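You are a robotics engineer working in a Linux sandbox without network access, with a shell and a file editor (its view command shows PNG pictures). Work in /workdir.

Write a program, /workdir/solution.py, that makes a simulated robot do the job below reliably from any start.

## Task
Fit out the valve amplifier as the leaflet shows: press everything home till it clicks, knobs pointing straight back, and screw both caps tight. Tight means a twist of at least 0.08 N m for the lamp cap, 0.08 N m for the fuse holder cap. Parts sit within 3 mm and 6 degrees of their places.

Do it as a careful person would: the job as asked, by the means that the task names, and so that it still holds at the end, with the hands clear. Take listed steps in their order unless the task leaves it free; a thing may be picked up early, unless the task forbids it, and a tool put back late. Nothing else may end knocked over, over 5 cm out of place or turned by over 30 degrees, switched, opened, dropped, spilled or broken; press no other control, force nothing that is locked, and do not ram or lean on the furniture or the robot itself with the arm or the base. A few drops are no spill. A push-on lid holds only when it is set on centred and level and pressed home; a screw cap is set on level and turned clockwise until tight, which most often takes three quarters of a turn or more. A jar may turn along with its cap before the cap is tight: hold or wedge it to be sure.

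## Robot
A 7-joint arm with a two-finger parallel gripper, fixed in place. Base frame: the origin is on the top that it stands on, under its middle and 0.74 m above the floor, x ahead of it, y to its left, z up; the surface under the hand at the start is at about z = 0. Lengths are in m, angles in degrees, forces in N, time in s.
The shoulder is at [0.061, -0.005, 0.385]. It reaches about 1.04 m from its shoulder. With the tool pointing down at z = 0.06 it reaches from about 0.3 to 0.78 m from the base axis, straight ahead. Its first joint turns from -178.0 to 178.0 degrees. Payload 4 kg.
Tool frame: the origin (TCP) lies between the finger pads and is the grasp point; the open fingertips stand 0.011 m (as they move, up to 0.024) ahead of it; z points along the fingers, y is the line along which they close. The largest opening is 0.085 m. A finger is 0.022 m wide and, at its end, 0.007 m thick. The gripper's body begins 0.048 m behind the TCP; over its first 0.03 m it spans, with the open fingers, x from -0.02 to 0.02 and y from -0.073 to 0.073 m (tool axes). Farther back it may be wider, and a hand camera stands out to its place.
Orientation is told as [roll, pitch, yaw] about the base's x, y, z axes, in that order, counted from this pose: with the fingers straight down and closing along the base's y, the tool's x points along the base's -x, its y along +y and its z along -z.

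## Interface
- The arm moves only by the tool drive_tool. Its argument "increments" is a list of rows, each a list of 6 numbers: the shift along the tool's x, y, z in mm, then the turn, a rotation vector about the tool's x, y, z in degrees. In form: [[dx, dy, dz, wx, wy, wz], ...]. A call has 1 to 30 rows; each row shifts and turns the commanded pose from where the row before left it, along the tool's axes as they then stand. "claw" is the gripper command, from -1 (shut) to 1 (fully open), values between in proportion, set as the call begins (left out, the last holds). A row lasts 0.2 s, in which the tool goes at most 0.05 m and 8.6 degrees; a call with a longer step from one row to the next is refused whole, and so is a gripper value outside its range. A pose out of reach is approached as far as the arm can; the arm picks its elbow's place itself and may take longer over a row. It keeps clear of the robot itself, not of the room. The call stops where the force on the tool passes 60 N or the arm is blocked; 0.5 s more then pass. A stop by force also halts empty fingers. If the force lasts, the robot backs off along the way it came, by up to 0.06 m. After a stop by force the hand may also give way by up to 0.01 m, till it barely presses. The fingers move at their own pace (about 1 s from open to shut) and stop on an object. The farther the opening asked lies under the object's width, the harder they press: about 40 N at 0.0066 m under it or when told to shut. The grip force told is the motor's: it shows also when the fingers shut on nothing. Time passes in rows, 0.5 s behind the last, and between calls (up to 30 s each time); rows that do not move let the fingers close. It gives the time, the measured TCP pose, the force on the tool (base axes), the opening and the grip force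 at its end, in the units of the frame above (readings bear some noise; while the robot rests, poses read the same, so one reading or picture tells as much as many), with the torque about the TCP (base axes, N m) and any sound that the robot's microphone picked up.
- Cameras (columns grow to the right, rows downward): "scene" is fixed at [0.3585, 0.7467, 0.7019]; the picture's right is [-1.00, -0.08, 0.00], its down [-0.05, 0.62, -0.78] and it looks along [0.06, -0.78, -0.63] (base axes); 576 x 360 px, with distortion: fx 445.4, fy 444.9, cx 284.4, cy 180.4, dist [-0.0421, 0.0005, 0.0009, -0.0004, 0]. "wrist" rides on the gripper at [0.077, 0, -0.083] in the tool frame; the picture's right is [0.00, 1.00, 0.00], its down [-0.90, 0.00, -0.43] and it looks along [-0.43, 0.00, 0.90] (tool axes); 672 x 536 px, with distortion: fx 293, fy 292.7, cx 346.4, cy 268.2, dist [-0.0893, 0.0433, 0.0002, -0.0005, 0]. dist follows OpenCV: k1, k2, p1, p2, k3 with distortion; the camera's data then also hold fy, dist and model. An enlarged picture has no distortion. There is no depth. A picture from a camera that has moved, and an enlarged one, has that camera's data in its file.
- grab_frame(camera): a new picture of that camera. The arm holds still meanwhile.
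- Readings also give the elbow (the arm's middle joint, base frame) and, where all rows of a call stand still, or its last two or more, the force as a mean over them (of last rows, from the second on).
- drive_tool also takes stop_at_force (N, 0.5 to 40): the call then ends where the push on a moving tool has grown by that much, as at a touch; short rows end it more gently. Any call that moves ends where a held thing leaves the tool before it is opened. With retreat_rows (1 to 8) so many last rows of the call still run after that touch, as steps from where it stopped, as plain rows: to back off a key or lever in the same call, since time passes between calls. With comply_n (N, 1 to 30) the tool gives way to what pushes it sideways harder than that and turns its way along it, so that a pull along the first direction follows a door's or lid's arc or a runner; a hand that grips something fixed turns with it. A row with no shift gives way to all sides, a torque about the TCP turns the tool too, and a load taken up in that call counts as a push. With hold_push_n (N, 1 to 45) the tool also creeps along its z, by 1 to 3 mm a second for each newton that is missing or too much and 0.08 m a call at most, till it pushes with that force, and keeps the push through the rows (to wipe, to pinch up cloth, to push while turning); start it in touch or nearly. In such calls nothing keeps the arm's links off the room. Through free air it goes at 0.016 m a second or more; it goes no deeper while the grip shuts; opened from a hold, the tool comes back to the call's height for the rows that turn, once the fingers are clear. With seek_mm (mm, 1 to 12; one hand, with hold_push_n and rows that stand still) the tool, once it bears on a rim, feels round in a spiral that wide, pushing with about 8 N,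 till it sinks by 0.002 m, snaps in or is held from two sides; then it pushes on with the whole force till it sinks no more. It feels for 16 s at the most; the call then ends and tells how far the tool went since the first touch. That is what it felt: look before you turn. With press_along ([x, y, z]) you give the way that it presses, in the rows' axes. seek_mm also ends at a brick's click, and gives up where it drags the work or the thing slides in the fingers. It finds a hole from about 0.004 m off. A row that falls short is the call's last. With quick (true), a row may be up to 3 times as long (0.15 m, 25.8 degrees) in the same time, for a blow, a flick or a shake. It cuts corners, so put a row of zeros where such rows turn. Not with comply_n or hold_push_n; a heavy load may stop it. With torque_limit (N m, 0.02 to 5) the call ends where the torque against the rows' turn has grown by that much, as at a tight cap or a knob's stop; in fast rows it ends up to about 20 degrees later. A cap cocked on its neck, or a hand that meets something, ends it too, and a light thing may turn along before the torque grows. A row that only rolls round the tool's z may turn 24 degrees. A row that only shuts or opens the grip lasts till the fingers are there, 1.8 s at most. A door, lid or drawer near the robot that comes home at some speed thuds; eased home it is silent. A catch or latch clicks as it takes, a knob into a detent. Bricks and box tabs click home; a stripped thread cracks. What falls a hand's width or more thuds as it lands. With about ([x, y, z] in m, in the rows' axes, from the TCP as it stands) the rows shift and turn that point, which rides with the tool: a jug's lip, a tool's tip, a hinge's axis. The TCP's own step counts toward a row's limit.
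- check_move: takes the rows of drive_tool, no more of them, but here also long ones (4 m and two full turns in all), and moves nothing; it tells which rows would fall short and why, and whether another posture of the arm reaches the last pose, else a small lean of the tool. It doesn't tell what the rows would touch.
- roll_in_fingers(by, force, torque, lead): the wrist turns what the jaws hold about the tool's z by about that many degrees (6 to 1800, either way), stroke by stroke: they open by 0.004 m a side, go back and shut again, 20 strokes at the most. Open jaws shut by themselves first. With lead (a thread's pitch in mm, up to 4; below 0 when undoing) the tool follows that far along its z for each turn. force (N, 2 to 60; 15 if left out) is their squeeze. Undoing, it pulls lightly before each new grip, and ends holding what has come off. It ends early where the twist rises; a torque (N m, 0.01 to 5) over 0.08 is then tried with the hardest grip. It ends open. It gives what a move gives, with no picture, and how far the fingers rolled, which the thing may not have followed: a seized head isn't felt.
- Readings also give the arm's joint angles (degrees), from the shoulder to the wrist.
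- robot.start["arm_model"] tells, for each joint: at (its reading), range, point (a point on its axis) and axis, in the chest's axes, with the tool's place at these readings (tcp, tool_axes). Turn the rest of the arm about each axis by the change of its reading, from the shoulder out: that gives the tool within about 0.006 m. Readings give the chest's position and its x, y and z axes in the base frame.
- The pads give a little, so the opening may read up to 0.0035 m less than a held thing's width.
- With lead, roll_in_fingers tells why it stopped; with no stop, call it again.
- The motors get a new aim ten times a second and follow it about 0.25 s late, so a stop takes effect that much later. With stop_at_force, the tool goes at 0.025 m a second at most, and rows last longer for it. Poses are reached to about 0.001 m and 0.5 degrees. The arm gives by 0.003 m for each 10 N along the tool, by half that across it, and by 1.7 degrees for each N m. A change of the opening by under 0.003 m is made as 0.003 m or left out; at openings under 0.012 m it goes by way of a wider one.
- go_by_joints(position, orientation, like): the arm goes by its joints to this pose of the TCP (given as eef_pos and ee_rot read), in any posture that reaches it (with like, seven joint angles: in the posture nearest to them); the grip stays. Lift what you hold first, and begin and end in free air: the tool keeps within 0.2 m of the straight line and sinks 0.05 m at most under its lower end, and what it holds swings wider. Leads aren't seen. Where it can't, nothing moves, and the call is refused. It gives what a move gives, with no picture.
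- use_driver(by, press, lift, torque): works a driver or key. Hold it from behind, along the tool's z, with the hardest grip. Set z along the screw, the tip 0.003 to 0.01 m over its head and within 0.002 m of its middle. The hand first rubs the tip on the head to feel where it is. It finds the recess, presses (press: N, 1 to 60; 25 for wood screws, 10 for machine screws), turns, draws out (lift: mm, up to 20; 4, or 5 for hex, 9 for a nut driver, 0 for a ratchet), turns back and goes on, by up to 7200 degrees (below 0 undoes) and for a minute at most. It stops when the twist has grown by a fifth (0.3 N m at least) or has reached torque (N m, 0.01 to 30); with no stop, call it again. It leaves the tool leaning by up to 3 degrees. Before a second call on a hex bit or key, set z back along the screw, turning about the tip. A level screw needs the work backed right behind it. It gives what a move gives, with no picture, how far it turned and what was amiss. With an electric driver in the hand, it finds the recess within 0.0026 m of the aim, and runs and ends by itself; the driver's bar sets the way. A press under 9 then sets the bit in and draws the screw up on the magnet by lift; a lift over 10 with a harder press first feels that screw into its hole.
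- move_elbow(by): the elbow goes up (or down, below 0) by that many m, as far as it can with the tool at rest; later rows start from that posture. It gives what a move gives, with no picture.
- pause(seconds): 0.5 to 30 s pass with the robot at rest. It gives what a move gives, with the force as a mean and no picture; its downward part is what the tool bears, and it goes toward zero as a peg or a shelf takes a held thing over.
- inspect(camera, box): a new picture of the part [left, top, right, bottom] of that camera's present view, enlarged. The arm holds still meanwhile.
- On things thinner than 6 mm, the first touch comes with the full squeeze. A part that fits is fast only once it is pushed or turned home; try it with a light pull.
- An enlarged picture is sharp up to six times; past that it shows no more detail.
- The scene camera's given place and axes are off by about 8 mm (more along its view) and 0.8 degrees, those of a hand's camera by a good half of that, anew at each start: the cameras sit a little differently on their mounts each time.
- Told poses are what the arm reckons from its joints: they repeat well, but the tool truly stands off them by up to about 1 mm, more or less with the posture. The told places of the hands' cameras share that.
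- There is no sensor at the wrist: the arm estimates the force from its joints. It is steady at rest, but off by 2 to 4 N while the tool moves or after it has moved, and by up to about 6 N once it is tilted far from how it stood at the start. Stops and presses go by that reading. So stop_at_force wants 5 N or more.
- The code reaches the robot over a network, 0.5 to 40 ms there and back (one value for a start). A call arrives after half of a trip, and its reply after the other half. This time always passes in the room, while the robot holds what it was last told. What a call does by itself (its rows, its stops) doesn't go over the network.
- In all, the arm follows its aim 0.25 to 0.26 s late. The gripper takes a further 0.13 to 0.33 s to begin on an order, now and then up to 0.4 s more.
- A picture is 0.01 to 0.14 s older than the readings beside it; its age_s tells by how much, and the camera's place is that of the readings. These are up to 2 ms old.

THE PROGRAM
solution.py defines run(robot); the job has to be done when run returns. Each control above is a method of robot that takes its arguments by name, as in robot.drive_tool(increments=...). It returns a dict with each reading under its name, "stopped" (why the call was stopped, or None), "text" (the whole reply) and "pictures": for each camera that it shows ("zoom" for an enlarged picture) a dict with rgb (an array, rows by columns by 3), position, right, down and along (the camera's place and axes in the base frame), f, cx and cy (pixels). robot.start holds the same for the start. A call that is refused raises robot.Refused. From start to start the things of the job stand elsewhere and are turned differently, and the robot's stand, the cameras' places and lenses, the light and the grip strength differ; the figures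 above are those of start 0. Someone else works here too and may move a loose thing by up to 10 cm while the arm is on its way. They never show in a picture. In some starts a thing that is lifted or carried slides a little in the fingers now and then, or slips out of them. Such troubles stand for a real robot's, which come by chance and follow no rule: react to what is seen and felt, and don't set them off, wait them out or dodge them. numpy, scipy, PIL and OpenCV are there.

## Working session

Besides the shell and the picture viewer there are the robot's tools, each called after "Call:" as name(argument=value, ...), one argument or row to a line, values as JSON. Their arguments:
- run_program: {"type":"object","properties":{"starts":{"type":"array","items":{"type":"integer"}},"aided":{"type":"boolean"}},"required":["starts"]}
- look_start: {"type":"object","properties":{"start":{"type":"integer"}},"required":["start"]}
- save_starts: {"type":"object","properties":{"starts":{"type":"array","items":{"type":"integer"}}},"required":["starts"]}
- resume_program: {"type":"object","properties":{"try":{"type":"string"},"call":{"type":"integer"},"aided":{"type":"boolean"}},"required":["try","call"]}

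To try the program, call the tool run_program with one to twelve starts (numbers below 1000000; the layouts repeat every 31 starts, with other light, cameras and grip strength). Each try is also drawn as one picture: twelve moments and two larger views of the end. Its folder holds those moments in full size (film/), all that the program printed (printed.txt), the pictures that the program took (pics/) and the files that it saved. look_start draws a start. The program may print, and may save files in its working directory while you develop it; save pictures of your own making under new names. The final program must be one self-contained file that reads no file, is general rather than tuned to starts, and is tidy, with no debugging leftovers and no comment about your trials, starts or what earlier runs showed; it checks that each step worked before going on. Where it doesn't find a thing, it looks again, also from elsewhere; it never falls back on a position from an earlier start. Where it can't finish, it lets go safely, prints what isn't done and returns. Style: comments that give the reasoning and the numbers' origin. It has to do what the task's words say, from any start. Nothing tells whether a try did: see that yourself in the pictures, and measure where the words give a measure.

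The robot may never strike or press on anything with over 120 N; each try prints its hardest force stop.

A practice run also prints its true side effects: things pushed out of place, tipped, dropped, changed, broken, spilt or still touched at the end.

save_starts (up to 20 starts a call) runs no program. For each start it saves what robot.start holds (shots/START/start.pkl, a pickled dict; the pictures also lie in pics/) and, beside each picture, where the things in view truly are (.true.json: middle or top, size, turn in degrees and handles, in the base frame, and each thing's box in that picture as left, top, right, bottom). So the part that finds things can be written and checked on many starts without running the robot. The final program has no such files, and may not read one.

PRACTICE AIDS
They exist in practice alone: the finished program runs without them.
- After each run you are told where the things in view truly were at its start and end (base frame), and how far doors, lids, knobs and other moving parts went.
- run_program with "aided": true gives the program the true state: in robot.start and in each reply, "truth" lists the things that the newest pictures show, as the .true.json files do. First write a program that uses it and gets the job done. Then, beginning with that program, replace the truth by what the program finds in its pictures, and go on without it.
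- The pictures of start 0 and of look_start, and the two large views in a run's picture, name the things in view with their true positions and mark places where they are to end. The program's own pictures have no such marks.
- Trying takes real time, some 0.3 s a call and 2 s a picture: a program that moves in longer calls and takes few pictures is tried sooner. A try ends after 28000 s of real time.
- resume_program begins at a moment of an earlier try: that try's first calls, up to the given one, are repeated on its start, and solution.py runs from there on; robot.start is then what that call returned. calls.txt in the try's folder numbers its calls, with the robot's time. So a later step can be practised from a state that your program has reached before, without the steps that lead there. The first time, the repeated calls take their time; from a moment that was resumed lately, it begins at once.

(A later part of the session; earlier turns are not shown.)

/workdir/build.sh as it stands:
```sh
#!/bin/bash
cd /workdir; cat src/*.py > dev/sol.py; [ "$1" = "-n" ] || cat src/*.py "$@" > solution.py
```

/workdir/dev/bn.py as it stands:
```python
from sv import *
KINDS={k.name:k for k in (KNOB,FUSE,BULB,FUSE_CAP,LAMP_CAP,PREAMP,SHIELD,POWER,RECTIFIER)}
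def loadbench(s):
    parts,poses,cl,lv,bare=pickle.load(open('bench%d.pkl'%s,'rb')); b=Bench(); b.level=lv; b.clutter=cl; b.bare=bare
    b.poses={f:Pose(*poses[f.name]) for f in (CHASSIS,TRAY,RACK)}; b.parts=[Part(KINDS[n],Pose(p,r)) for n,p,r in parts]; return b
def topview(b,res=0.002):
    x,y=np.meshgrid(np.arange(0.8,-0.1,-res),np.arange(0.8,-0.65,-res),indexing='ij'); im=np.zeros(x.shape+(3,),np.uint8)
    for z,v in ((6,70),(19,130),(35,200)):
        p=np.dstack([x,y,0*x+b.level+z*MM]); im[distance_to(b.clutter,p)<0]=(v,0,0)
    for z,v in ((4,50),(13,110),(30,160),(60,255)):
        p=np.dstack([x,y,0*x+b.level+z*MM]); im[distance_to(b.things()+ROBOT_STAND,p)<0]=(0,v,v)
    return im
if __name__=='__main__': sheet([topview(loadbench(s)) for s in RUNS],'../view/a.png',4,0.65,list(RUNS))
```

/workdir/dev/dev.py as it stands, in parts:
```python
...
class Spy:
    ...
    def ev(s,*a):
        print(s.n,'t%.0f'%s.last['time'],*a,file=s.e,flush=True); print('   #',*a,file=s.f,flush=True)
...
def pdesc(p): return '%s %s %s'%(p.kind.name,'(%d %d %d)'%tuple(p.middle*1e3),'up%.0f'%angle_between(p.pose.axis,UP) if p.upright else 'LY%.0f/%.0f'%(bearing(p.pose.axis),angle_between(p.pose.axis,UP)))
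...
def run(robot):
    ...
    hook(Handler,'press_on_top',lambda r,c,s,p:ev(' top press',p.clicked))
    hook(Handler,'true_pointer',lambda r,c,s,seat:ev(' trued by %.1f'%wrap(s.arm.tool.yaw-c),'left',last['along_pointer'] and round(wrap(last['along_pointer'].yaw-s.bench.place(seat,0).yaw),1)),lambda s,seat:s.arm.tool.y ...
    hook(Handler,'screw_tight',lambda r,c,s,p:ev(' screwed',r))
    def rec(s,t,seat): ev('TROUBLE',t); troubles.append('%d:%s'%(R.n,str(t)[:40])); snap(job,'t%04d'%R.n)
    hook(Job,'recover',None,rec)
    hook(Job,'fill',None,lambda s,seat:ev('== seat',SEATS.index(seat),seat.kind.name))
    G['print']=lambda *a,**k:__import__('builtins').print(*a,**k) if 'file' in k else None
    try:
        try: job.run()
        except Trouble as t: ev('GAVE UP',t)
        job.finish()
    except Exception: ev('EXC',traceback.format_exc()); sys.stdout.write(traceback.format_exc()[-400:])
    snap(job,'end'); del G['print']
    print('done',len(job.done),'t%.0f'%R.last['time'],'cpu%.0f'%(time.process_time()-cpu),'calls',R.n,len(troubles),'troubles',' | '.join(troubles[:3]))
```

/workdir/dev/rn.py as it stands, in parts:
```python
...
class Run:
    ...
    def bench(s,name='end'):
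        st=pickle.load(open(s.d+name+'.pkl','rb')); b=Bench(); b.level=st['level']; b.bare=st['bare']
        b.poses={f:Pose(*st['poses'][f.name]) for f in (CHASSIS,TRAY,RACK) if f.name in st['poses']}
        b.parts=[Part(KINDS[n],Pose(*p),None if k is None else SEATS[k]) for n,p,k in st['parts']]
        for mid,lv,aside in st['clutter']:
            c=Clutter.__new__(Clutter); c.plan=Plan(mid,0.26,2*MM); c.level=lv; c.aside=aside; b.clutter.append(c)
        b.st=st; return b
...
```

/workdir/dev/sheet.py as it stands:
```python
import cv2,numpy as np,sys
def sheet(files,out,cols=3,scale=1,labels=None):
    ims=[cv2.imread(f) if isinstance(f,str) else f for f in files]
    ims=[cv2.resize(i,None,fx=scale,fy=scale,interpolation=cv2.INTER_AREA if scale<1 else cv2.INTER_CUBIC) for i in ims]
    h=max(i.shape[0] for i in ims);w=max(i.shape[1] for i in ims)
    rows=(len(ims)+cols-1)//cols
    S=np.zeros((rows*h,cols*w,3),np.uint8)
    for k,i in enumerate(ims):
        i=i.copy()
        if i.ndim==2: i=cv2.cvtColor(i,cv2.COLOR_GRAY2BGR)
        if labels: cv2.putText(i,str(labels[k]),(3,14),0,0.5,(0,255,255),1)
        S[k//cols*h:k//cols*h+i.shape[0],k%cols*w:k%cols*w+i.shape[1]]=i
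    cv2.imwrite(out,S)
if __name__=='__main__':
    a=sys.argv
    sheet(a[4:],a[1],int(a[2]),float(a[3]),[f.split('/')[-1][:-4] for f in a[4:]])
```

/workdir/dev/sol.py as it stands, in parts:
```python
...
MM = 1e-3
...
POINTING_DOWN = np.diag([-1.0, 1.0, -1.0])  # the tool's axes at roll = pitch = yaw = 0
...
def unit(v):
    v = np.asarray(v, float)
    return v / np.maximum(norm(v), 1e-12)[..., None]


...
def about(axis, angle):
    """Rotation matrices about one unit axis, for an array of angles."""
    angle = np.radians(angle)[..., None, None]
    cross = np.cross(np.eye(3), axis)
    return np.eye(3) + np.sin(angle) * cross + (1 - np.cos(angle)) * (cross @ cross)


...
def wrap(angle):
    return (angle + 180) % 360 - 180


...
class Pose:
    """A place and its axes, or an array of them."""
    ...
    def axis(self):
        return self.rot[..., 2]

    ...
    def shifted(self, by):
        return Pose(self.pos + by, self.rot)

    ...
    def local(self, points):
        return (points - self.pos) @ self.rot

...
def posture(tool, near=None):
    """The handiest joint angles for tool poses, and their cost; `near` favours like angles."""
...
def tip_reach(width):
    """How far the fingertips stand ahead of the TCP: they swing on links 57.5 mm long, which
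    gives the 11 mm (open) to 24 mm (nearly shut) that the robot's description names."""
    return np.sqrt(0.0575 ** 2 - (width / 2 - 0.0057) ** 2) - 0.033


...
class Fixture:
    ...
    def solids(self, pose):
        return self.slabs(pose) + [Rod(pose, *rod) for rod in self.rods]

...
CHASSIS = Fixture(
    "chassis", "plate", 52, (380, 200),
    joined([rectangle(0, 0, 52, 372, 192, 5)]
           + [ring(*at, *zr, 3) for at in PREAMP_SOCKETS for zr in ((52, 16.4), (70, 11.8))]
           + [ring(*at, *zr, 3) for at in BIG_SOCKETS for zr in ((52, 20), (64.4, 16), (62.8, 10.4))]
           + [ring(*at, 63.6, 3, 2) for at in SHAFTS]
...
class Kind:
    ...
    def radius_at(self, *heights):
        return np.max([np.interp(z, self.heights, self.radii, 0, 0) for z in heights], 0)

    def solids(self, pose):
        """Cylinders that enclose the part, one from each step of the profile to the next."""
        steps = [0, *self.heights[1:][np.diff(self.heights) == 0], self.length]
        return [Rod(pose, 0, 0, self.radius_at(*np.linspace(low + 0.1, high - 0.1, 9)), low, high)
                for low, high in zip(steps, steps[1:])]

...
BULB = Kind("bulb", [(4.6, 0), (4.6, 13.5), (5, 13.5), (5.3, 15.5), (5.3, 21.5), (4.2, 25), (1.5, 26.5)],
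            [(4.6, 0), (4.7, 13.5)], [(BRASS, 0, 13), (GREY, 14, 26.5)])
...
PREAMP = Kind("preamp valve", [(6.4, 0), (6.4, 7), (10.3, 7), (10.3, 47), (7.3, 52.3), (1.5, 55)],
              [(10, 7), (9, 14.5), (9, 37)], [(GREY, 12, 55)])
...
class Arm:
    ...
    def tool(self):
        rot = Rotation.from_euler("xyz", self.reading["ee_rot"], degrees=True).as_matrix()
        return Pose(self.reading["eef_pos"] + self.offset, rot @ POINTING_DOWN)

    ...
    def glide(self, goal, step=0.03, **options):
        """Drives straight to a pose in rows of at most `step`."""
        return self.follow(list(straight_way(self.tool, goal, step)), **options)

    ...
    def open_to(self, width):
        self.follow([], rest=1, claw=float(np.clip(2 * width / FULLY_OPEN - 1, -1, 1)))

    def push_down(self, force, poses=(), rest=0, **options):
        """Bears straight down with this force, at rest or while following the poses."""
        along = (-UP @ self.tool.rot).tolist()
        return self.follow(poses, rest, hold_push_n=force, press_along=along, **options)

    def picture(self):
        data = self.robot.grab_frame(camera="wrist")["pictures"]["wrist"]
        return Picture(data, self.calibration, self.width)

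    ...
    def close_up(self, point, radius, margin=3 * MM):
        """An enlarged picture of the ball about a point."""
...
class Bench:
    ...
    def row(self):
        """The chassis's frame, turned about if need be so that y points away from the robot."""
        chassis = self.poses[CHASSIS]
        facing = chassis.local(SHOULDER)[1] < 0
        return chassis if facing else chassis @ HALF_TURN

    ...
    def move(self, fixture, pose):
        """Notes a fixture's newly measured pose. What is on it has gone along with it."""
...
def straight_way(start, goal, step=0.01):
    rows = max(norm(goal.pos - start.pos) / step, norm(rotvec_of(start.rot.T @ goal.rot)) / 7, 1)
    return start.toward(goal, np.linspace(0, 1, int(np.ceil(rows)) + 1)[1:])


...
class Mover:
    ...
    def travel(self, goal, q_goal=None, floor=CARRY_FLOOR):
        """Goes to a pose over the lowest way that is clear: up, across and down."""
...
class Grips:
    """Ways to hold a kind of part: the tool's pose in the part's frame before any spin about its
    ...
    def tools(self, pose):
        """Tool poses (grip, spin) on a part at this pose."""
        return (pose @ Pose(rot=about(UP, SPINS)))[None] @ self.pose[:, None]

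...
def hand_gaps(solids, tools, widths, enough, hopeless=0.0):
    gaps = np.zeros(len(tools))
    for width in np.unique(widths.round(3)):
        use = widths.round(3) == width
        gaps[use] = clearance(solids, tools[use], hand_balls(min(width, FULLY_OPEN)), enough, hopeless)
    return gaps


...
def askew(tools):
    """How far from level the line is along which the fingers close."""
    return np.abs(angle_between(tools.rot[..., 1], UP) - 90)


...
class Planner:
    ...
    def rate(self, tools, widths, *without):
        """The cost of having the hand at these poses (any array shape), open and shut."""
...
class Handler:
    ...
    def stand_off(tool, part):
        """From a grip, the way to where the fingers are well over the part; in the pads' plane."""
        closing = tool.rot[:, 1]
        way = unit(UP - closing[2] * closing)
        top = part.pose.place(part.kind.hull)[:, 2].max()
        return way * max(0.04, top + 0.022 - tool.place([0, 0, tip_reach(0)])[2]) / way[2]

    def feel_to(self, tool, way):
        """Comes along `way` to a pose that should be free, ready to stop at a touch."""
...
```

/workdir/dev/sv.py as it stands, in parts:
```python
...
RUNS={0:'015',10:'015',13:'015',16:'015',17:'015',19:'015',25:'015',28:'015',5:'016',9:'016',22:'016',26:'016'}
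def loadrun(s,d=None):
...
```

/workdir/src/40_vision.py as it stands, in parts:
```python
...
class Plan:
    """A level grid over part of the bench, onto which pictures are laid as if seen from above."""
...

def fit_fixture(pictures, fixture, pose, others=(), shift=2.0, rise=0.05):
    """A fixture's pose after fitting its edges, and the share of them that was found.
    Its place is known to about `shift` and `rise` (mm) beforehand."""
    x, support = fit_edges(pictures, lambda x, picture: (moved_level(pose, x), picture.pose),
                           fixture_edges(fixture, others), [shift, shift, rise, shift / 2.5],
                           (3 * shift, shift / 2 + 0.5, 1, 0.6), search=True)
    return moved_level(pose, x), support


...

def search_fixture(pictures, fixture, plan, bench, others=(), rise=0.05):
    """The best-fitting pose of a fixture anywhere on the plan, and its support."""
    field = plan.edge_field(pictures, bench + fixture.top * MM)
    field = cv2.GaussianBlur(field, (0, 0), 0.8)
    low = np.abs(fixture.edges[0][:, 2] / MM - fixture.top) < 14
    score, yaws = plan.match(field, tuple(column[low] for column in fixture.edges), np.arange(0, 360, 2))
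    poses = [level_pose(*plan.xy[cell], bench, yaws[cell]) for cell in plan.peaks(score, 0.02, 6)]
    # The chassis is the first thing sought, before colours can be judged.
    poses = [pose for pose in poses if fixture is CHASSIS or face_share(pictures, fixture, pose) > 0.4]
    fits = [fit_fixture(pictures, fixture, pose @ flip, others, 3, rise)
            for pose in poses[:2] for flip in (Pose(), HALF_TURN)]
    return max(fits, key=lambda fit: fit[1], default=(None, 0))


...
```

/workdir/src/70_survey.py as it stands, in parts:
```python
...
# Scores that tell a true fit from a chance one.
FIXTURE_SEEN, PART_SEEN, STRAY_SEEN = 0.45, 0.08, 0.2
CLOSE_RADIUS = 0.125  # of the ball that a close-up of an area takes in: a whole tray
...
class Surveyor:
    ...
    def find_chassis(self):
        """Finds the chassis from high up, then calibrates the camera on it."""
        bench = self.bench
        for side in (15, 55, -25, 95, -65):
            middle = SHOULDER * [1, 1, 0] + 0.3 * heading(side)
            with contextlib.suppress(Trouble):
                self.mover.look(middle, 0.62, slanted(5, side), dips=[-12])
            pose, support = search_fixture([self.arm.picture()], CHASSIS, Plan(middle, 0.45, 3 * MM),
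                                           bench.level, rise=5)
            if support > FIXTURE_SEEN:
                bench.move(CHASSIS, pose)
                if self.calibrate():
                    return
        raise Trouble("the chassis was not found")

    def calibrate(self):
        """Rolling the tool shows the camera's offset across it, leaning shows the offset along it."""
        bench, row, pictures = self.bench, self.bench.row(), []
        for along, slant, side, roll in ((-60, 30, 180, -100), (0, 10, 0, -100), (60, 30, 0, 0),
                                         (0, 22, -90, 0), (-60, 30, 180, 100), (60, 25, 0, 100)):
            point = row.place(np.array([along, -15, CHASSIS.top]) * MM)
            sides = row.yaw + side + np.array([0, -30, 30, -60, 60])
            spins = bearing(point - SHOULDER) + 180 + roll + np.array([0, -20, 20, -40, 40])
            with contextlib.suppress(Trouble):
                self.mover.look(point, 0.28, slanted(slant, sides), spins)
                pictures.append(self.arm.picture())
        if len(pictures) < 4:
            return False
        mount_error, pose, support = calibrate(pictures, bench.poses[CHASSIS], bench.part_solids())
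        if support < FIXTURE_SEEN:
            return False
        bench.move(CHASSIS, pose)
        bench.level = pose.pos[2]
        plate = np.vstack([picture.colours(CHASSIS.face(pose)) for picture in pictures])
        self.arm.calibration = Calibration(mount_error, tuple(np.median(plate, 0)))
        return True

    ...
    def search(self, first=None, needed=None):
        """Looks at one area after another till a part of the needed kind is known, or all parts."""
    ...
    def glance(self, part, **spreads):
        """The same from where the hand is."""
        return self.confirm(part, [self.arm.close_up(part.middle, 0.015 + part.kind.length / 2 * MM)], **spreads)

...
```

View /workdir/view/a.png

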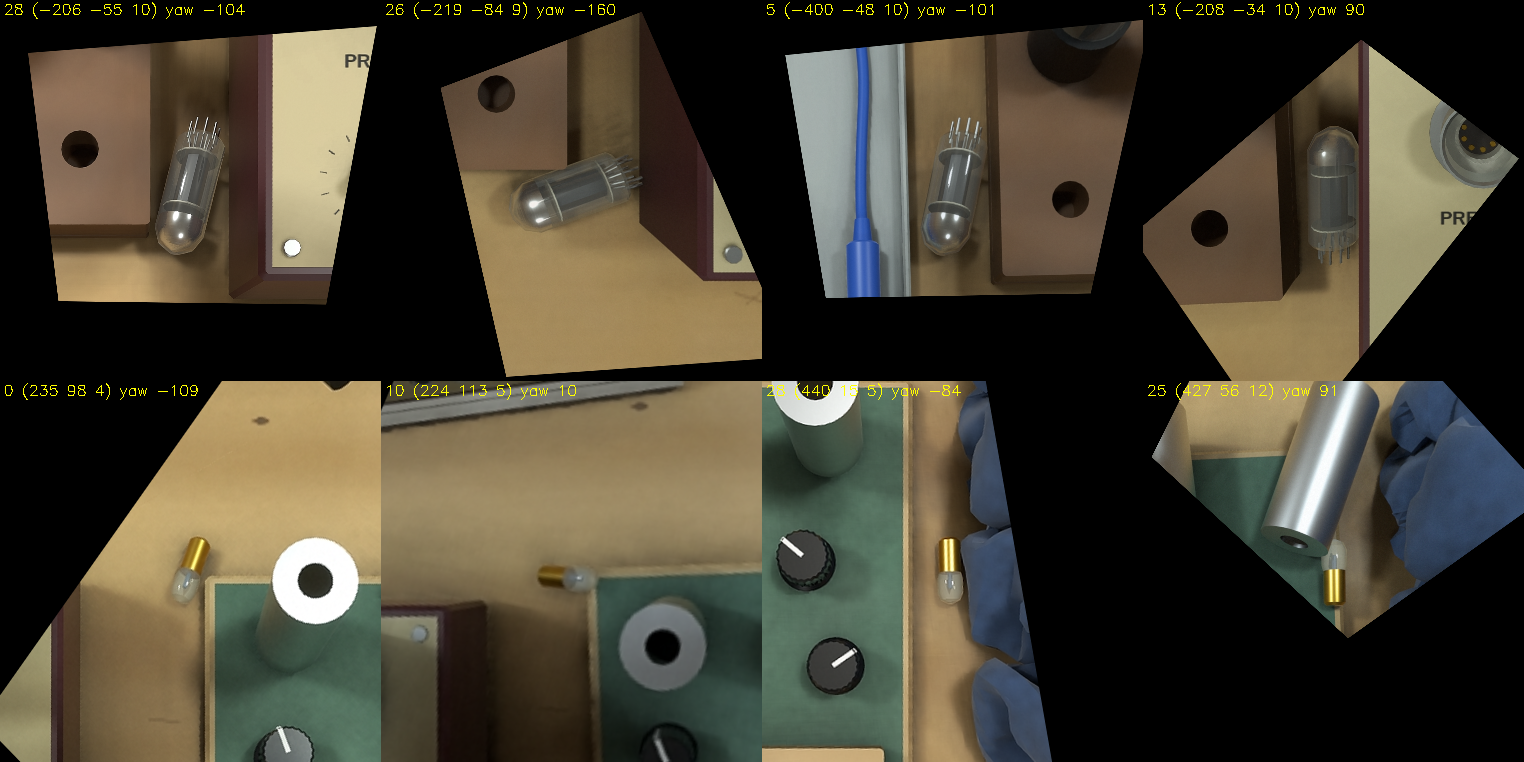

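```bash
cd /workdir; python3 - <<'E'
import re
p='src/70_survey.py'; s=open(p).read()
s=s.replace("""            pose, support = search_fixture([self.arm.picture()], CHASSIS, Plan(middle, 0.45, 3 * MM),
                                           bench.level, rise=5)
""","""            pose, support = search_fixture([self.arm.picture()], CHASSIS, Plan(middle, 0.45, 3 * MM), bench.level)
""")
s=s.replace("""        if support < FIXTURE_SEEN:
            return False
        bench.move(CHASSIS, pose)
        bench.level""","""        if support < CALIBRATED:
            return False
        bench.move(CHASSIS, pose)
        bench.level""")
s=s.replace("FIXTURE_SEEN, PART_SEEN, STRAY_SEEN = 0.45, 0.08, 0.2","CALIBRATED, FIXTURE_SEEN, PART_SEEN, STRAY_SEEN = 0.55, 0.42, 0.08, 0.2")
open(p,'w').write(s)
p='src/40_vision.py'; s=open(p).read()
s=s.replace("others=(), shift=2.0, rise=0.05):","others=(), shift=2.0):").replace("Its place is known to about `shift` and `rise` (mm) beforehand.","Its place is known to about `shift` (mm) beforehand.").replace("[shift, shift, rise, shift / 2.5]","[shift, shift, 0.05, shift / 2.5]")
s=s.replace("bench, others=(), rise=0.05):","bench, others=()):").replace("others, 3, rise)","others, 3)")
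open(p,'w').write(s)
E
cat > dev/x1.py <<'E'

# experiment: drag
def experiment(job,R):
    import os
    arm,b,pl,h,sv,mv=job.arm,job.bench,job.planner,job.handler,job.surveyor,job.mover
    sv.find_chassis(); sv.search(); row=b.row()
    def drag(part,share,way,force):
        k=part.kind; hh={'bulb':18,'preamp valve':27,'shield':31}[k.name]; r=k.radius_at(hh); w=round(2*r*share)*MM; out=np.sqrt(r*r-(w/2/MM)**2)
        tilt=np.array([90.,-90,75,-75,105,-105]); o=(out+11*np.abs(np.cos(np.radians(tilt))))*np.sign(tilt)
        g=Grips(Pose(np.c_[o,0*o,hh+0*o]*MM,POINTING_DOWN@about(Y,tilt))@Pose([0,0,-tip_reach(w)]),w+0*o,0*o)
        T=g.tools(part.pose); c=pl.rate(T,w-4*MM,part)+pl.rate(T.shifted(way),w-4*MM,part)+(askew(T)/20)**2+(np.abs(np.abs(tilt)-90)/15)[:,None]
        i=np.unravel_index(c.argmin(),c.shape); tool=T[i]; R.ev('DRAG',pdesc(part),'w',w,'cost',c[i],'askew',askew(tool),tilt[i[0]])
        if not np.isfinite(c[i]): return
        up=h.stand_off(tool,part); arm.open_to(w); mv.travel(tool.shifted(up)); p0=part.pose; sv.glance(part,rise=.15); tool=tool.shifted(part.pose.pos-p0.pos)
        h.feel_to(tool.shifted(unit(up)*2*MM),up); arm.push_down(force,rest=3); arm.close_up(part.middle,0.05)
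        arm.push_down(force,list(straight_way(arm.tool,arm.tool.shifted(way),0.005))); arm.close_up(part.middle+way,0.05)
        arm.glide(arm.tool.shifted(up),0.01); part.pose=part.pose.shifted(way); sv.glance(part,shift=6,swing=10)
    P=[p for p in b.parts if p.lying and p.kind is PREAMP][0]
    drag(P,0.6,row.rot@[0,-0.04,0],5); drag(P,0.6,row.rot@[0,-0.04,0],8); drag(P,0.8,row.rot@[-0.02,-0.02,0],5)
    P=[p for p in b.parts if p.lying and p.kind is BULB][0]
    drag(P,0.6,row.rot@[0,0.03,0],5); drag(P,0.8,row.rot@[0,0.03,0],5)
E
sed -i 's/        try: job.run()/        try: experiment(job,R) if "experiment" in G else job.run()/' dev/dev.py; ./build.sh dev/dev.py dev/x1.py
```

```text
(no output)
```

Call:
run_program(
  starts=[28],
  aided=true,
)

```text
start 28: the program ran to its end; ended at 352 s after 250 calls; force stops 0; side effects: none; picture: runs/019_start28/film.png
truly, at the start (base frame, m): amplifier chassis middle [0.28, 0.21, 0.057], turned -90.0 degrees; preamp valve middle [0.238, 0.582, 0.041], turned -90.0 degrees; valve shield middle [0.369, -0.054, 0.022], turned 150.0 degrees; preamp valve middle [0.238, 0.522, 0.041], turned -90.0 degrees; valve shield middle [0.348, -0.115, 0.039], turned -90.0 degrees; preamp valve middle [0.226, 0.417, 0.011], turned 166.0 degrees; valve shield middle [0.348, -0.18, 0.039], turned -90.0 degrees; power valve middle [0.3, 0.582, 0.05], turned -90.0 degrees; power valve middle [0.3, 0.522, 0.05], turned -90.0 degrees; rectifier valve middle [0.3, 0.462, 0.055], turned -90.0 degrees; amplifier knob middle [0.298, -0.047, 0.017], turned -70.0 degrees; amplifier knob middle [0.298, -0.109, 0.017], turned -125.0 degrees; amplifier knob middle [0.298, -0.171, 0.017], turned -40.0 degrees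; amplifier knob middle [0.255, -0.059, 0.017], turned -100.0 degrees; amplifier knob middle [0.255, -0.121, 0.017], turned -60.0 degrees; amplifier knob middle [0.255, -0.183, 0.017], turned -145.0 degrees
truly, at the end (base frame, m): amplifier chassis middle [0.28, 0.21, 0.057], turned -90.0 degrees; mains fuse middle [0.208, -0.145, 0.024], turned -90.0 degrees; preamp valve middle [0.238, 0.582, 0.041], turned -90.0 degrees; valve shield middle [0.367, -0.051, 0.022], turned 130.0 degrees; preamp valve middle [0.238, 0.522, 0.041], turned -90.0 degrees; valve shield middle [0.348, -0.115, 0.039], turned -90.0 degrees; preamp valve middle [0.226, 0.417, 0.011], turned 166.0 degrees; valve shield middle [0.348, -0.18, 0.039], turned -90.0 degrees; power valve middle [0.3, 0.582, 0.05], turned -90.0 degrees; power valve middle [0.3, 0.522, 0.05], turned -90.0 degrees; rectifier valve middle [0.3, 0.462, 0.055], turned -90.0 degrees; amplifier knob middle [0.298, -0.047, 0.017], turned -70.0 degrees; amplifier knob middle [0.298, -0.109, 0.017], turned -125.0 degrees; amplifier knob middle [0.298, -0.171, 0.017], turned -40.0 degrees; amplifier knob middle [0.255, -0.059, 0.017], turned -100.0 degrees; amplifier knob middle [0.255, -0.121, 0.017], turned -60.0 degrees
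done 0 t352 cpu36 calls 250 0 troubles
```

```bash
cd /workdir; cat runs/019_start28/ev.txt | cut -c1-170
```

```text
24 t33 calib (-2.4 0.6 10.3) [-0.16 -0.65  0.05] chassis (279.1 210.5 0.5) -90.3 s0.80
41 t50 located rack (268.8 521.5 0.5) 89.8
41 t50 study (280.9 530.5) missing {'knob': 6, 'fuse': 1, 'bulb': 1, 'fuse cap': 1, 'lamp cap': 1, 'preamp valve': 1, 'shield': 3}
58 t72 located tray (277.9 -114.1 0.6) -90.3
58 t72 study (277.3 -109.5) missing {'bulb': 1, 'preamp valve': 1, 'shield': 1}
68 t93 examine shield (368 -51 23) LY-137/90 69/81 ok T(-0.3 2.4 1.0)/90
79 t117 examine preamp valve (225 417 11) LY166/91 73/86 ok T(-0.4 0.0 0.5)/90
91 t140 examine bulb (293 -229 6) LY179/88 34/45 NO 
107 t165 examine bulb (473 88 13) up0 27/41 NO 
123 t188 examine bulb (433 68 13) up0 28/44 NO 
139 t204 study (279.1 210.5) missing {'bulb': 1}
156 t227 examine bulb (471 302 13) up0 35/49 NO 
171 t248 study (27.7 -37.6) missing {'bulb': 1}
192 t276 study (30.8 462.4) missing {'bulb': 1}
214 t310 study (527.4 -90.6) missing {'bulb': 1}
223 t324 examine bulb (293 -229 6) LY-179/88 49/48 ok 
223 t324 DRAG preamp valve (225 417 11) LY166/91 w 0.012 cost inf askew 0.003390976872182705 90.0
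223 t324 DRAG preamp valve (225 417 11) LY166/91 w 0.012 cost inf askew 0.003390976872182705 90.0
223 t324 DRAG preamp valve (225 417 11) LY166/91 w 0.016 cost inf askew 0.003390976872182705 90.0
223 t324 DRAG bulb (293 -229 6) LY-179/88 w 0.006 cost 14.044841618502089 askew 0.0028034279867625855 -75.0
227 t329  glance bulb 88/96 d (0.4 0.6 -0.0) a0.6 z5.7   
236 t337  glance bulb 64/89 d (-0.1 7.3 -0.0) a18.1 z5.7   
236 t337 DRAG bulb (324 -225 6) LY-162/88 w 0.008 cost 19.65628509514737 askew 15.018049850128477 -75.0
240 t341  glance bulb 90/98 d (-1.5 -1.0 -0.0) a0.6 z5.7   
249 t349  glance bulb 33/0 d (-4.1 7.7 0.0) a3.2 z5.7   FAIL
```

```bash
cd /workdir; python3 dev/rn.py 4 0.56 19:28 82 86 91 227 232 234 236 240 245 247 249; sed -n '/^227 /,$p' runs/019_start28/log.txt | cut -c1-165
cd dev; cat > n2.py <<'E'
from rn import *
R=Run('19:28'); b=R.bench('s0223'); pl=Planner(b); row=b.row()
part=[p for p in b.parts if p.lying and p.kind is PREAMP][0]
for hh in (15,27,40):
  w=0.012; r=10.3; out=np.sqrt(r*r-36)
  tilt=np.array([90.,-90,70,-70,110,-110]); o=(out+11*np.abs(np.cos(np.radians(tilt))))*np.sign(tilt)
  g=Grips(Pose(np.c_[o,0*o,hh+0*o]*MM,POINTING_DOWN@about(Y,tilt))@Pose([0,0,-tip_reach(w)]),w+0*o,0*o)
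  T=g.tools(part.pose); T=T[askew(T)<35]; T=T[T.axis[:,2]<0]
  for t in range(len(T)):
    tool=T[t:t+1]; gaps=[(round(float(hand_gaps([s],tool,np.array([w]),0.01,-1)[0])*1e3,1),(row.local(s.pose.pos)*1e3).round().astype(int).tolist()) for s in b.solids(part)]
    if hh==27 or min(gaps)[0]>-2: print(hh,(tool.axis[0]@row.rot).round(2),(tool.rot[0,:,0]@row.rot).round(1),'post %.1f'%posture(tool)[1][0],sorted(gaps)[:2])
E
python3 n2.py | cut -c1-130
```

```text
227 inspect
   #  glance bulb 88/96 d (0.4 0.6 -0.0) a0.6 z5.7   
228 drive incre=6 stop_=7.0 t 330.9 [284.2, -230.2, 51.5] [0, 14, -179] F [0.3, 0.7, -0.3] Tz 0.0 w 6.5 0 q [-74, 52, -23, 138, -25, -15, 86]  
229 drive incre=2 stop_=7.0 t 331.8 [283.7, -229.6, 45.7] [0, 13, -179] F [-0.3, 0.8, 0.0] Tz 0.18 w 6.5 0 q [-74, 53, -23, 138, -25, -17, 86]  
230 drive incre=2 stop_=7.0 t 332.7 [284.1, -229.8, 39.8] [0, 13, -179] F [-0.1, 1.3, 0.0] Tz 0.04 w 6.5 0 q [-74, 54, -23, 138, -24, -18, 86]  
231 drive incre=3 hold_=5 t 333.8 [283.9, -230.0, 34.6] [0, 13, -179] F [0.1, 1.0, 0.5] Tz 0.02 w 6.5 0 q [-74, 55, -23, 138, -24, -19, 86]  
232 inspect
233 drive incre=6 hold_=5 t 335.6 [313.4, -229.6, 31.6] [0, 13, -179] F [-2.9, 1.6, 4.2] Tz -0.02 w 6.7 0 q [-68, 55, -22, 134, -27, -16, 84]  
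234 inspect
235 drive incre=5 t 337.1 [314.8, -229.7, 69.7] [0, 13, -179] F [0.3, 0.8, -1.0] Tz 0.07 w 6.5 0 q [-67, 47, -21, 135, -29, -9, 83]  
236 inspect
   #  glance bulb 64/89 d (-0.1 7.3 -0.0) a18.1 z5.7   
   # DRAG bulb (324 -225 6) LY-162/88 w 0.008 cost 19.65628509514737 askew 15.018049850128477 -75.0
237 drive incre=1 claw=-0.81 t 338.0 [314.8, -229.8, 69.5] [0, 13, -179] F [0.3, 0.7, -0.9] Tz 0.08 w 6.5 0 q [-67, 47, -21, 135, -29, -9, 83]  
238 drive incre=7 t 339.9 [319.9, -247.1, 129.9] [-15, 13, -165] F [0.7, 0.8, 0.3] Tz 0.05 w 6.5 0 q [-62, 41, -6, 114, -21, 38, 92]  
239 drive incre=2 t 341.0 [321.0, -247.6, 76.4] [-15, 13, -166] F [-0.1, -0.3, 0.3] Tz 0.37 w 6.5 0 q [-63, 48, -8, 115, -22, 30, 94]  
240 inspect
   #  glance bulb 90/98 d (-1.5 -1.0 -0.0) a0.6 z5.7   
241 drive incre=6 stop_=7.0 t 342.8 [317.3, -240.9, 50.0] [-16, 13, -166] F [0.6, 1.3, 1.1] Tz 0.03 w 6.5 0 q [-64, 52, -9, 115, -22, 26, 95]  
242 drive incre=2 stop_=7.0 t 343.8 [316.7, -240.1, 42.5] [-15, 12, -165] F [0.8, 1.7, 0.9] Tz 0.19 w 6.5 0 q [-64, 53, -9, 115, -22, 25, 95]  
243 drive incre=2 stop_=7.0 t 344.7 [316.4, -238.7, 38.3] [-16, 12, -165] F [0.0, 0.9, 0.6] Tz 0.05 w 6.5 0 q [-64, 54, -9, 115, -22, 24, 95]  
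244 drive incre=3 hold_=5 t 345.8 [316.2, -238.6, 33.2] [-15, 12, -165] F [0.2, 1.3, 0.8] Tz 0.04 w 6.5 0 q [-64, 54, -9, 115, -22, 23, 96]  
245 inspect
246 drive incre=6 hold_=5 t 347.6 [346.6, -239.0, 28.0] [-15, 12, -165] F [-1.8, 1.2, 4.5] Tz 0.11 w 6.5 0 q [-60, 56, -9, 112, -23, 25, 92]  
247 inspect
248 drive incre=5 t 349.1 [348.8, -249.1, 66.4] [-16, 12, -165] F [0.7, 1.2, -0.2] Tz 0.22 w 6.5 0 q [-60, 50, -8, 111, -22, 31, 90]  
249 inspect
   #  glance bulb 33/0 d (-4.1 7.7 0.0) a3.2 z5.7   FAIL
250 drive incre=10 t 351.8 [347.5, -248.6, 250.8] [-16, 13, -166] F [0.2, 2.1, -1.0] Tz 0.15 w 6.5 0 q [-59, 28, -6, 106, -17, 58, 81]  
15 [ 0.49 -0.1  -0.87] [-0.2 -1.  -0. ] post 0.0 [(-1.9, [-311, -12, 10]), (-1.0, [-311, -44, 44])]
15 [ 0.32  0.3  -0.9 ] [-0.1 -0.9 -0.4] post 0.1 [(0.8, [0, 0, 26]), (1.5, [-311, -12, 10])]
15 [ 0.32  0.3  -0.9 ] [0.1 0.9 0.4] post 0.1 [(0.8, [0, 0, 26]), (1.5, [-311, -12, 10])]
27 [-0.48  0.13 -0.87] [-0.2 -1.  -0. ] post 0.0 [(-19.8, [0, 0, 26]), (-4.1, [-155, -68, 58])]
27 [-0.25  0.08 -0.97] [-0.2 -1.  -0. ] post 0.0 [(-13.3, [0, 0, 26]), (-1.3, [-155, -68, 58])]
27 [ 0.01  0.02 -1.  ] [-0.2 -1.  -0. ] post 0.0 [(-6.2, [0, 0, 26]), (1.5, [-311, -12, 10])]
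27 [ 0.26 -0.04 -0.97] [-0.2 -1.  -0. ] post 0.0 [(-1.1, [-311, -12, 10]), (0.7, [0, 0, 26])]
27 [ 0.49 -0.1  -0.87] [-0.2 -1.  -0. ] post 0.0 [(-5.7, [-311, -44, 44]), (-2.7, [-311, -12, 10])]
27 [ 0.01  0.02 -1.  ] [0.2 1.  0. ] post 0.0 [(-6.2, [0, 0, 26]), (1.5, [-311, -12, 10])]
27 [ 0.26 -0.04 -0.97] [0.2 1.  0. ] post 0.0 [(-1.1, [-311, -12, 10]), (0.7, [0, 0, 26])]
27 [ 0.49 -0.1  -0.87] [0.2 1.  0. ] post 0.0 [(-5.7, [-311, -44, 44]), (-2.8, [-251, 18, 70])]
27 [-0.48  0.13 -0.87] [0.2 1.  0. ] post 0.0 [(-19.8, [0, 0, 26]), (-4.1, [-155, -68, 58])]
27 [-0.25  0.08 -0.97] [0.2 1.  0. ] post 0.0 [(-13.3, [0, 0, 26]), (-1.3, [-155, -68, 58])]
27 [-0.37  0.46 -0.81] [-0.4 -0.9 -0.3] post 0.1 [(-19.2, [0, 0, 26]), (-2.5, [-155, -68, 58])]
27 [-0.15  0.41 -0.9 ] [-0.3 -0.9 -0.4] post 0.5 [(-11.3, [0, 0, 26]), (-1.9, [-155, -68, 58])]
27 [ 0.08  0.35 -0.93] [-0.2 -0.9 -0.4] post 0.1 [(-4.2, [0, 0, 26]), (1.7, [-311, -12, 10])]
27 [ 0.32  0.3  -0.9 ] [-0.1 -0.9 -0.4] post 0.0 [(-1.3, [-311, -12, 10]), (3.5, [0, 0, 26])]
27 [ 0.54  0.24 -0.81] [-0.  -0.9 -0.3] post 0.0 [(-3.1, [-311, -44, 44]), (-2.8, [-311, -12, 10])]
27 [ 0.08  0.35 -0.93] [0.2 0.9 0.4] post 0.1 [(-4.2, [0, 0, 26]), (1.7, [-311, -12, 10])]
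27 [ 0.32  0.3  -0.9 ] [0.1 0.9 0.4] post 0.0 [(-1.3, [-311, -12, 10]), (3.5, [0, 0, 26])]
27 [ 0.54  0.24 -0.81] [0.  0.9 0.3] post 0.0 [(-3.1, [-311, -44, 44]), (-2.8, [-311, -12, 10])]
27 [-0.37  0.46 -0.81] [0.4 0.9 0.3] post 0.1 [(-19.2, [0, 0, 26]), (-2.5, [-155, -68, 58])]
27 [-0.15  0.41 -0.9 ] [0.3 0.9 0.4] post 0.5 [(-11.3, [0, 0, 26]), (-1.9, [-155, -68, 58])]
27 [-0.53 -0.21 -0.82] [-0.1 -1.   0.3] post 0.3 [(-21.0, [0, 0, 26]), (-3.3, [-155, -68, 58])]
27 [-0.31 -0.26 -0.91] [-0.1 -0.9  0.3] post 0.5 [(-14.6, [0, 0, 26]), (-0.9, [-155, -68, 58])]
27 [-0.07 -0.31 -0.95] [-0.2 -0.9  0.3] post 0.1 [(-7.8, [0, 0, 26]), (3.2, [-251, 18, 70])]
27 [ 0.16 -0.37 -0.91] [-0.3 -0.9  0.3] post 0.0 [(-5.7, [-251, 18, 70]), (-0.1, [0, 0, 26])]
27 [ 0.38 -0.42 -0.82] [-0.4 -0.9  0.3] post 0.0 [(-8.0, [-251, 18, 70]), (-3.5, [-311, 18, 65])]
27 [-0.07 -0.31 -0.95] [ 0.2  0.9 -0.3] post 0.1 [(-7.8, [0, 0, 26]), (3.2, [-251, 18, 70])]
27 [ 0.16 -0.37 -0.91] [ 0.3  0.9 -0.3] post 0.0 [(-5.7, [-251, 18, 70]), (-0.1, [0, 0, 26])]
27 [ 0.38 -0.42 -0.82] [ 0.4  0.9 -0.3] post 0.0 [(-8.0, [-251, 18, 70]), (-3.5, [-311, 18, 65])]
27 [-0.53 -0.21 -0.82] [ 0.1  1.  -0.3] post 0.3 [(-21.0, [0, 0, 26]), (-3.3, [-155, -68, 58])]
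27 [-0.31 -0.26 -0.91] [ 0.1  0.9 -0.3] post 0.5 [(-14.6, [0, 0, 26]), (-0.9, [-155, -68, 58])]
40 [ 0.08  0.35 -0.93] [-0.2 -0.9 -0.4] post 0.1 [(-1.2, [0, 0, 26]), (0.1, [-311, -12, 10])]
40 [ 0.08  0.35 -0.93] [0.2 0.9 0.4] post 0.1 [(-1.2, [0, 0, 26]), (0.1, [-311, -12, 10])]
```

View /workdir/view/a.png

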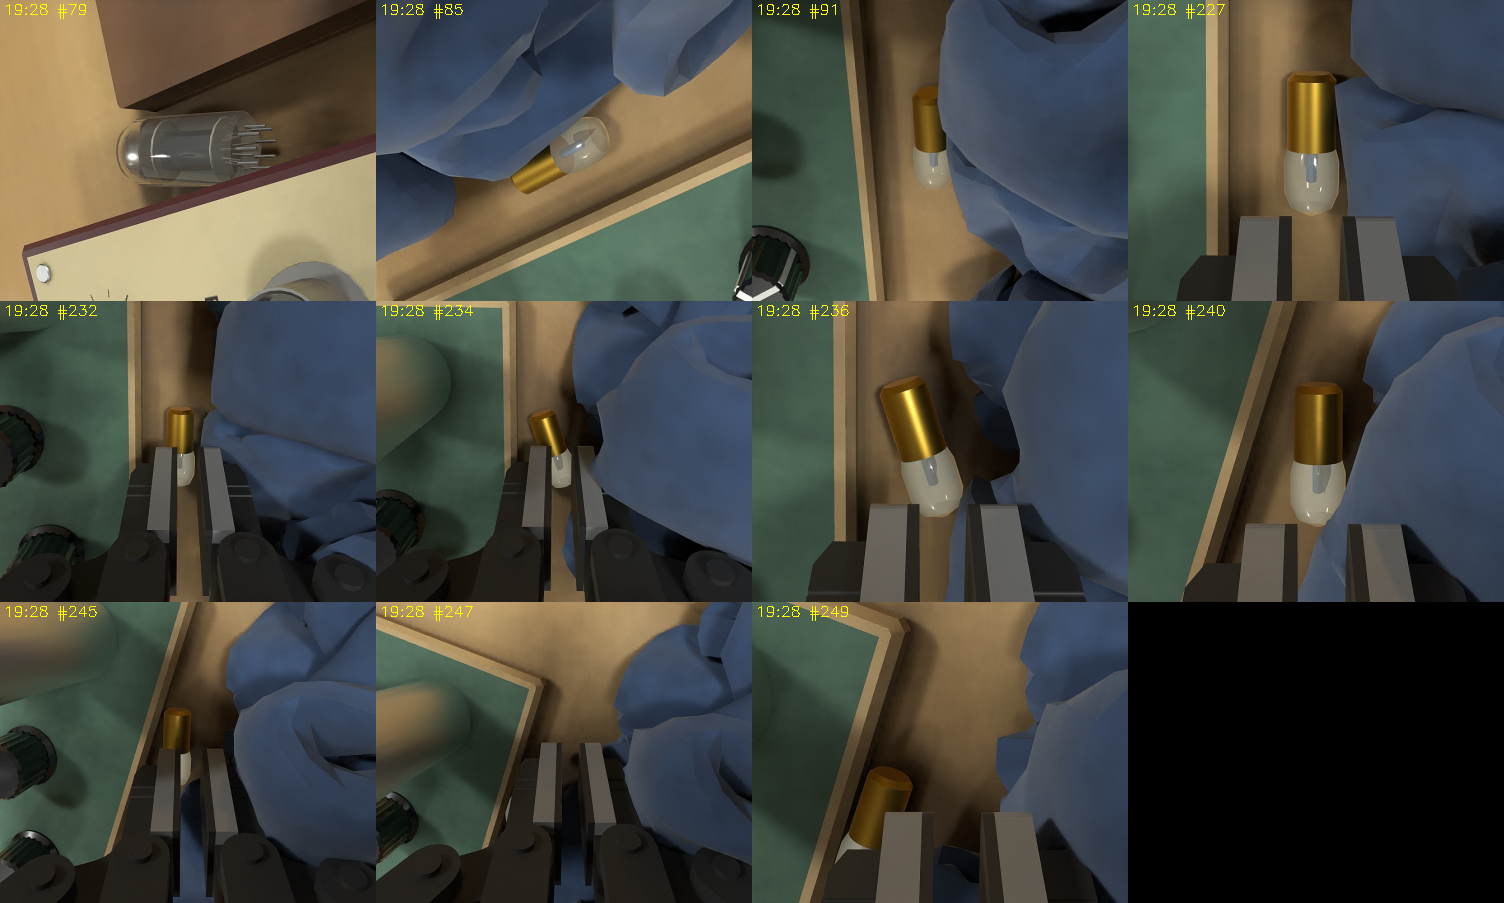

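```bash
cd /workdir/dev; cat > n3.py <<'E'
from bn import *
import json
for s in RUNS:
    b,raw,pic=loadrun(s); row=b.row(); A={}
    for r in raw:
        for t in r[4] or []:
            if t['name'] not in A and not any(k in t['name'] for k in ('knob','valve','bulb','fuse','cap','chassis')): A[t['name']]=t
    print(s,[(n[:12],(row.local(np.array(t['centre']))*1e3).round().astype(int).tolist(),round(wrap(t['yaw']-row.yaw)),t['size']) for n,t in A.items()])
E
python3 n3.py; python3 rn.py 4 0.56 18:0 3 18:5 3 18:9 3 18:29 3 19:28 3 107 123 156
```

```text
0 []
10 []
13 []
16 []
17 []
19 [('amplifier le', [-18, 269, 134], 2, [0.42, 0.193, 0.265]), ('masking tape', [397, 334, 11], -1, [0.08, 0.08, 0.019])]
25 []
28 []
5 []
9 []
22 []
26 []Traceback (most recent call last):
  File "/workdir/dev/rn.py", line 37, in <module>
    n=max(k for k in R.files if k<=int(a)); ims.append(R.files[n]); lab.append('%s #%d'%(name,n))
ValueError: max() iterable argument is empty
```

View /workdir/view/a.png

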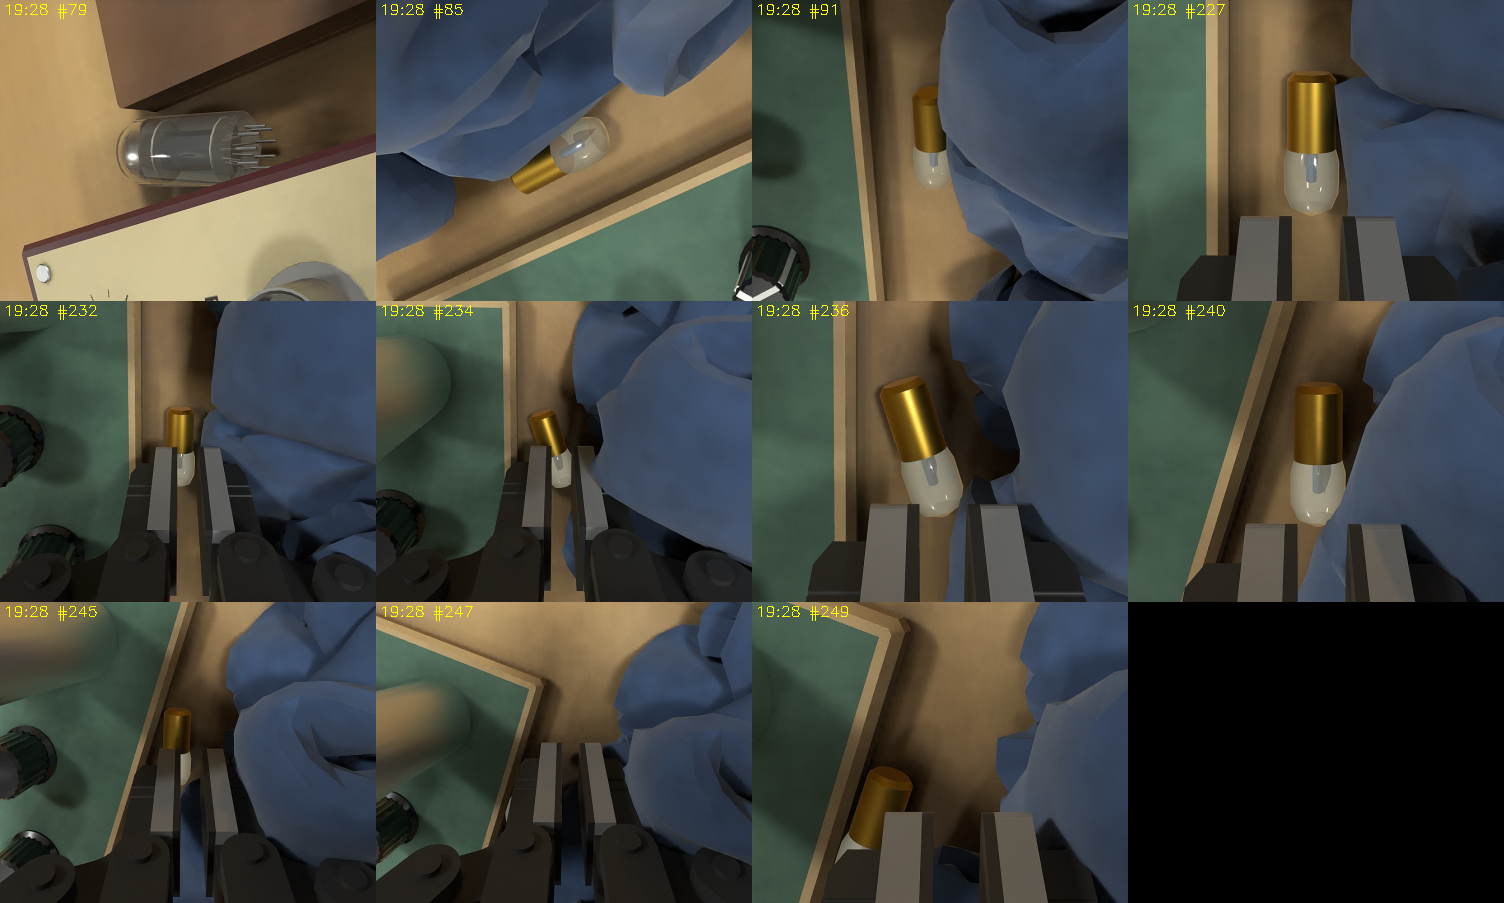

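```bash
cd /workdir/dev; sed -i 's/n=max(k for k in R.files if k<=int(a))/n=max([k for k in R.files if k<=int(a)] or [min(R.files)])/' rn.py; python3 rn.py 4 0.56 18:0 3 18:5 3 18:9 3 18:29 3 19:28 3 107 123 156
```

```text
(no output)
```

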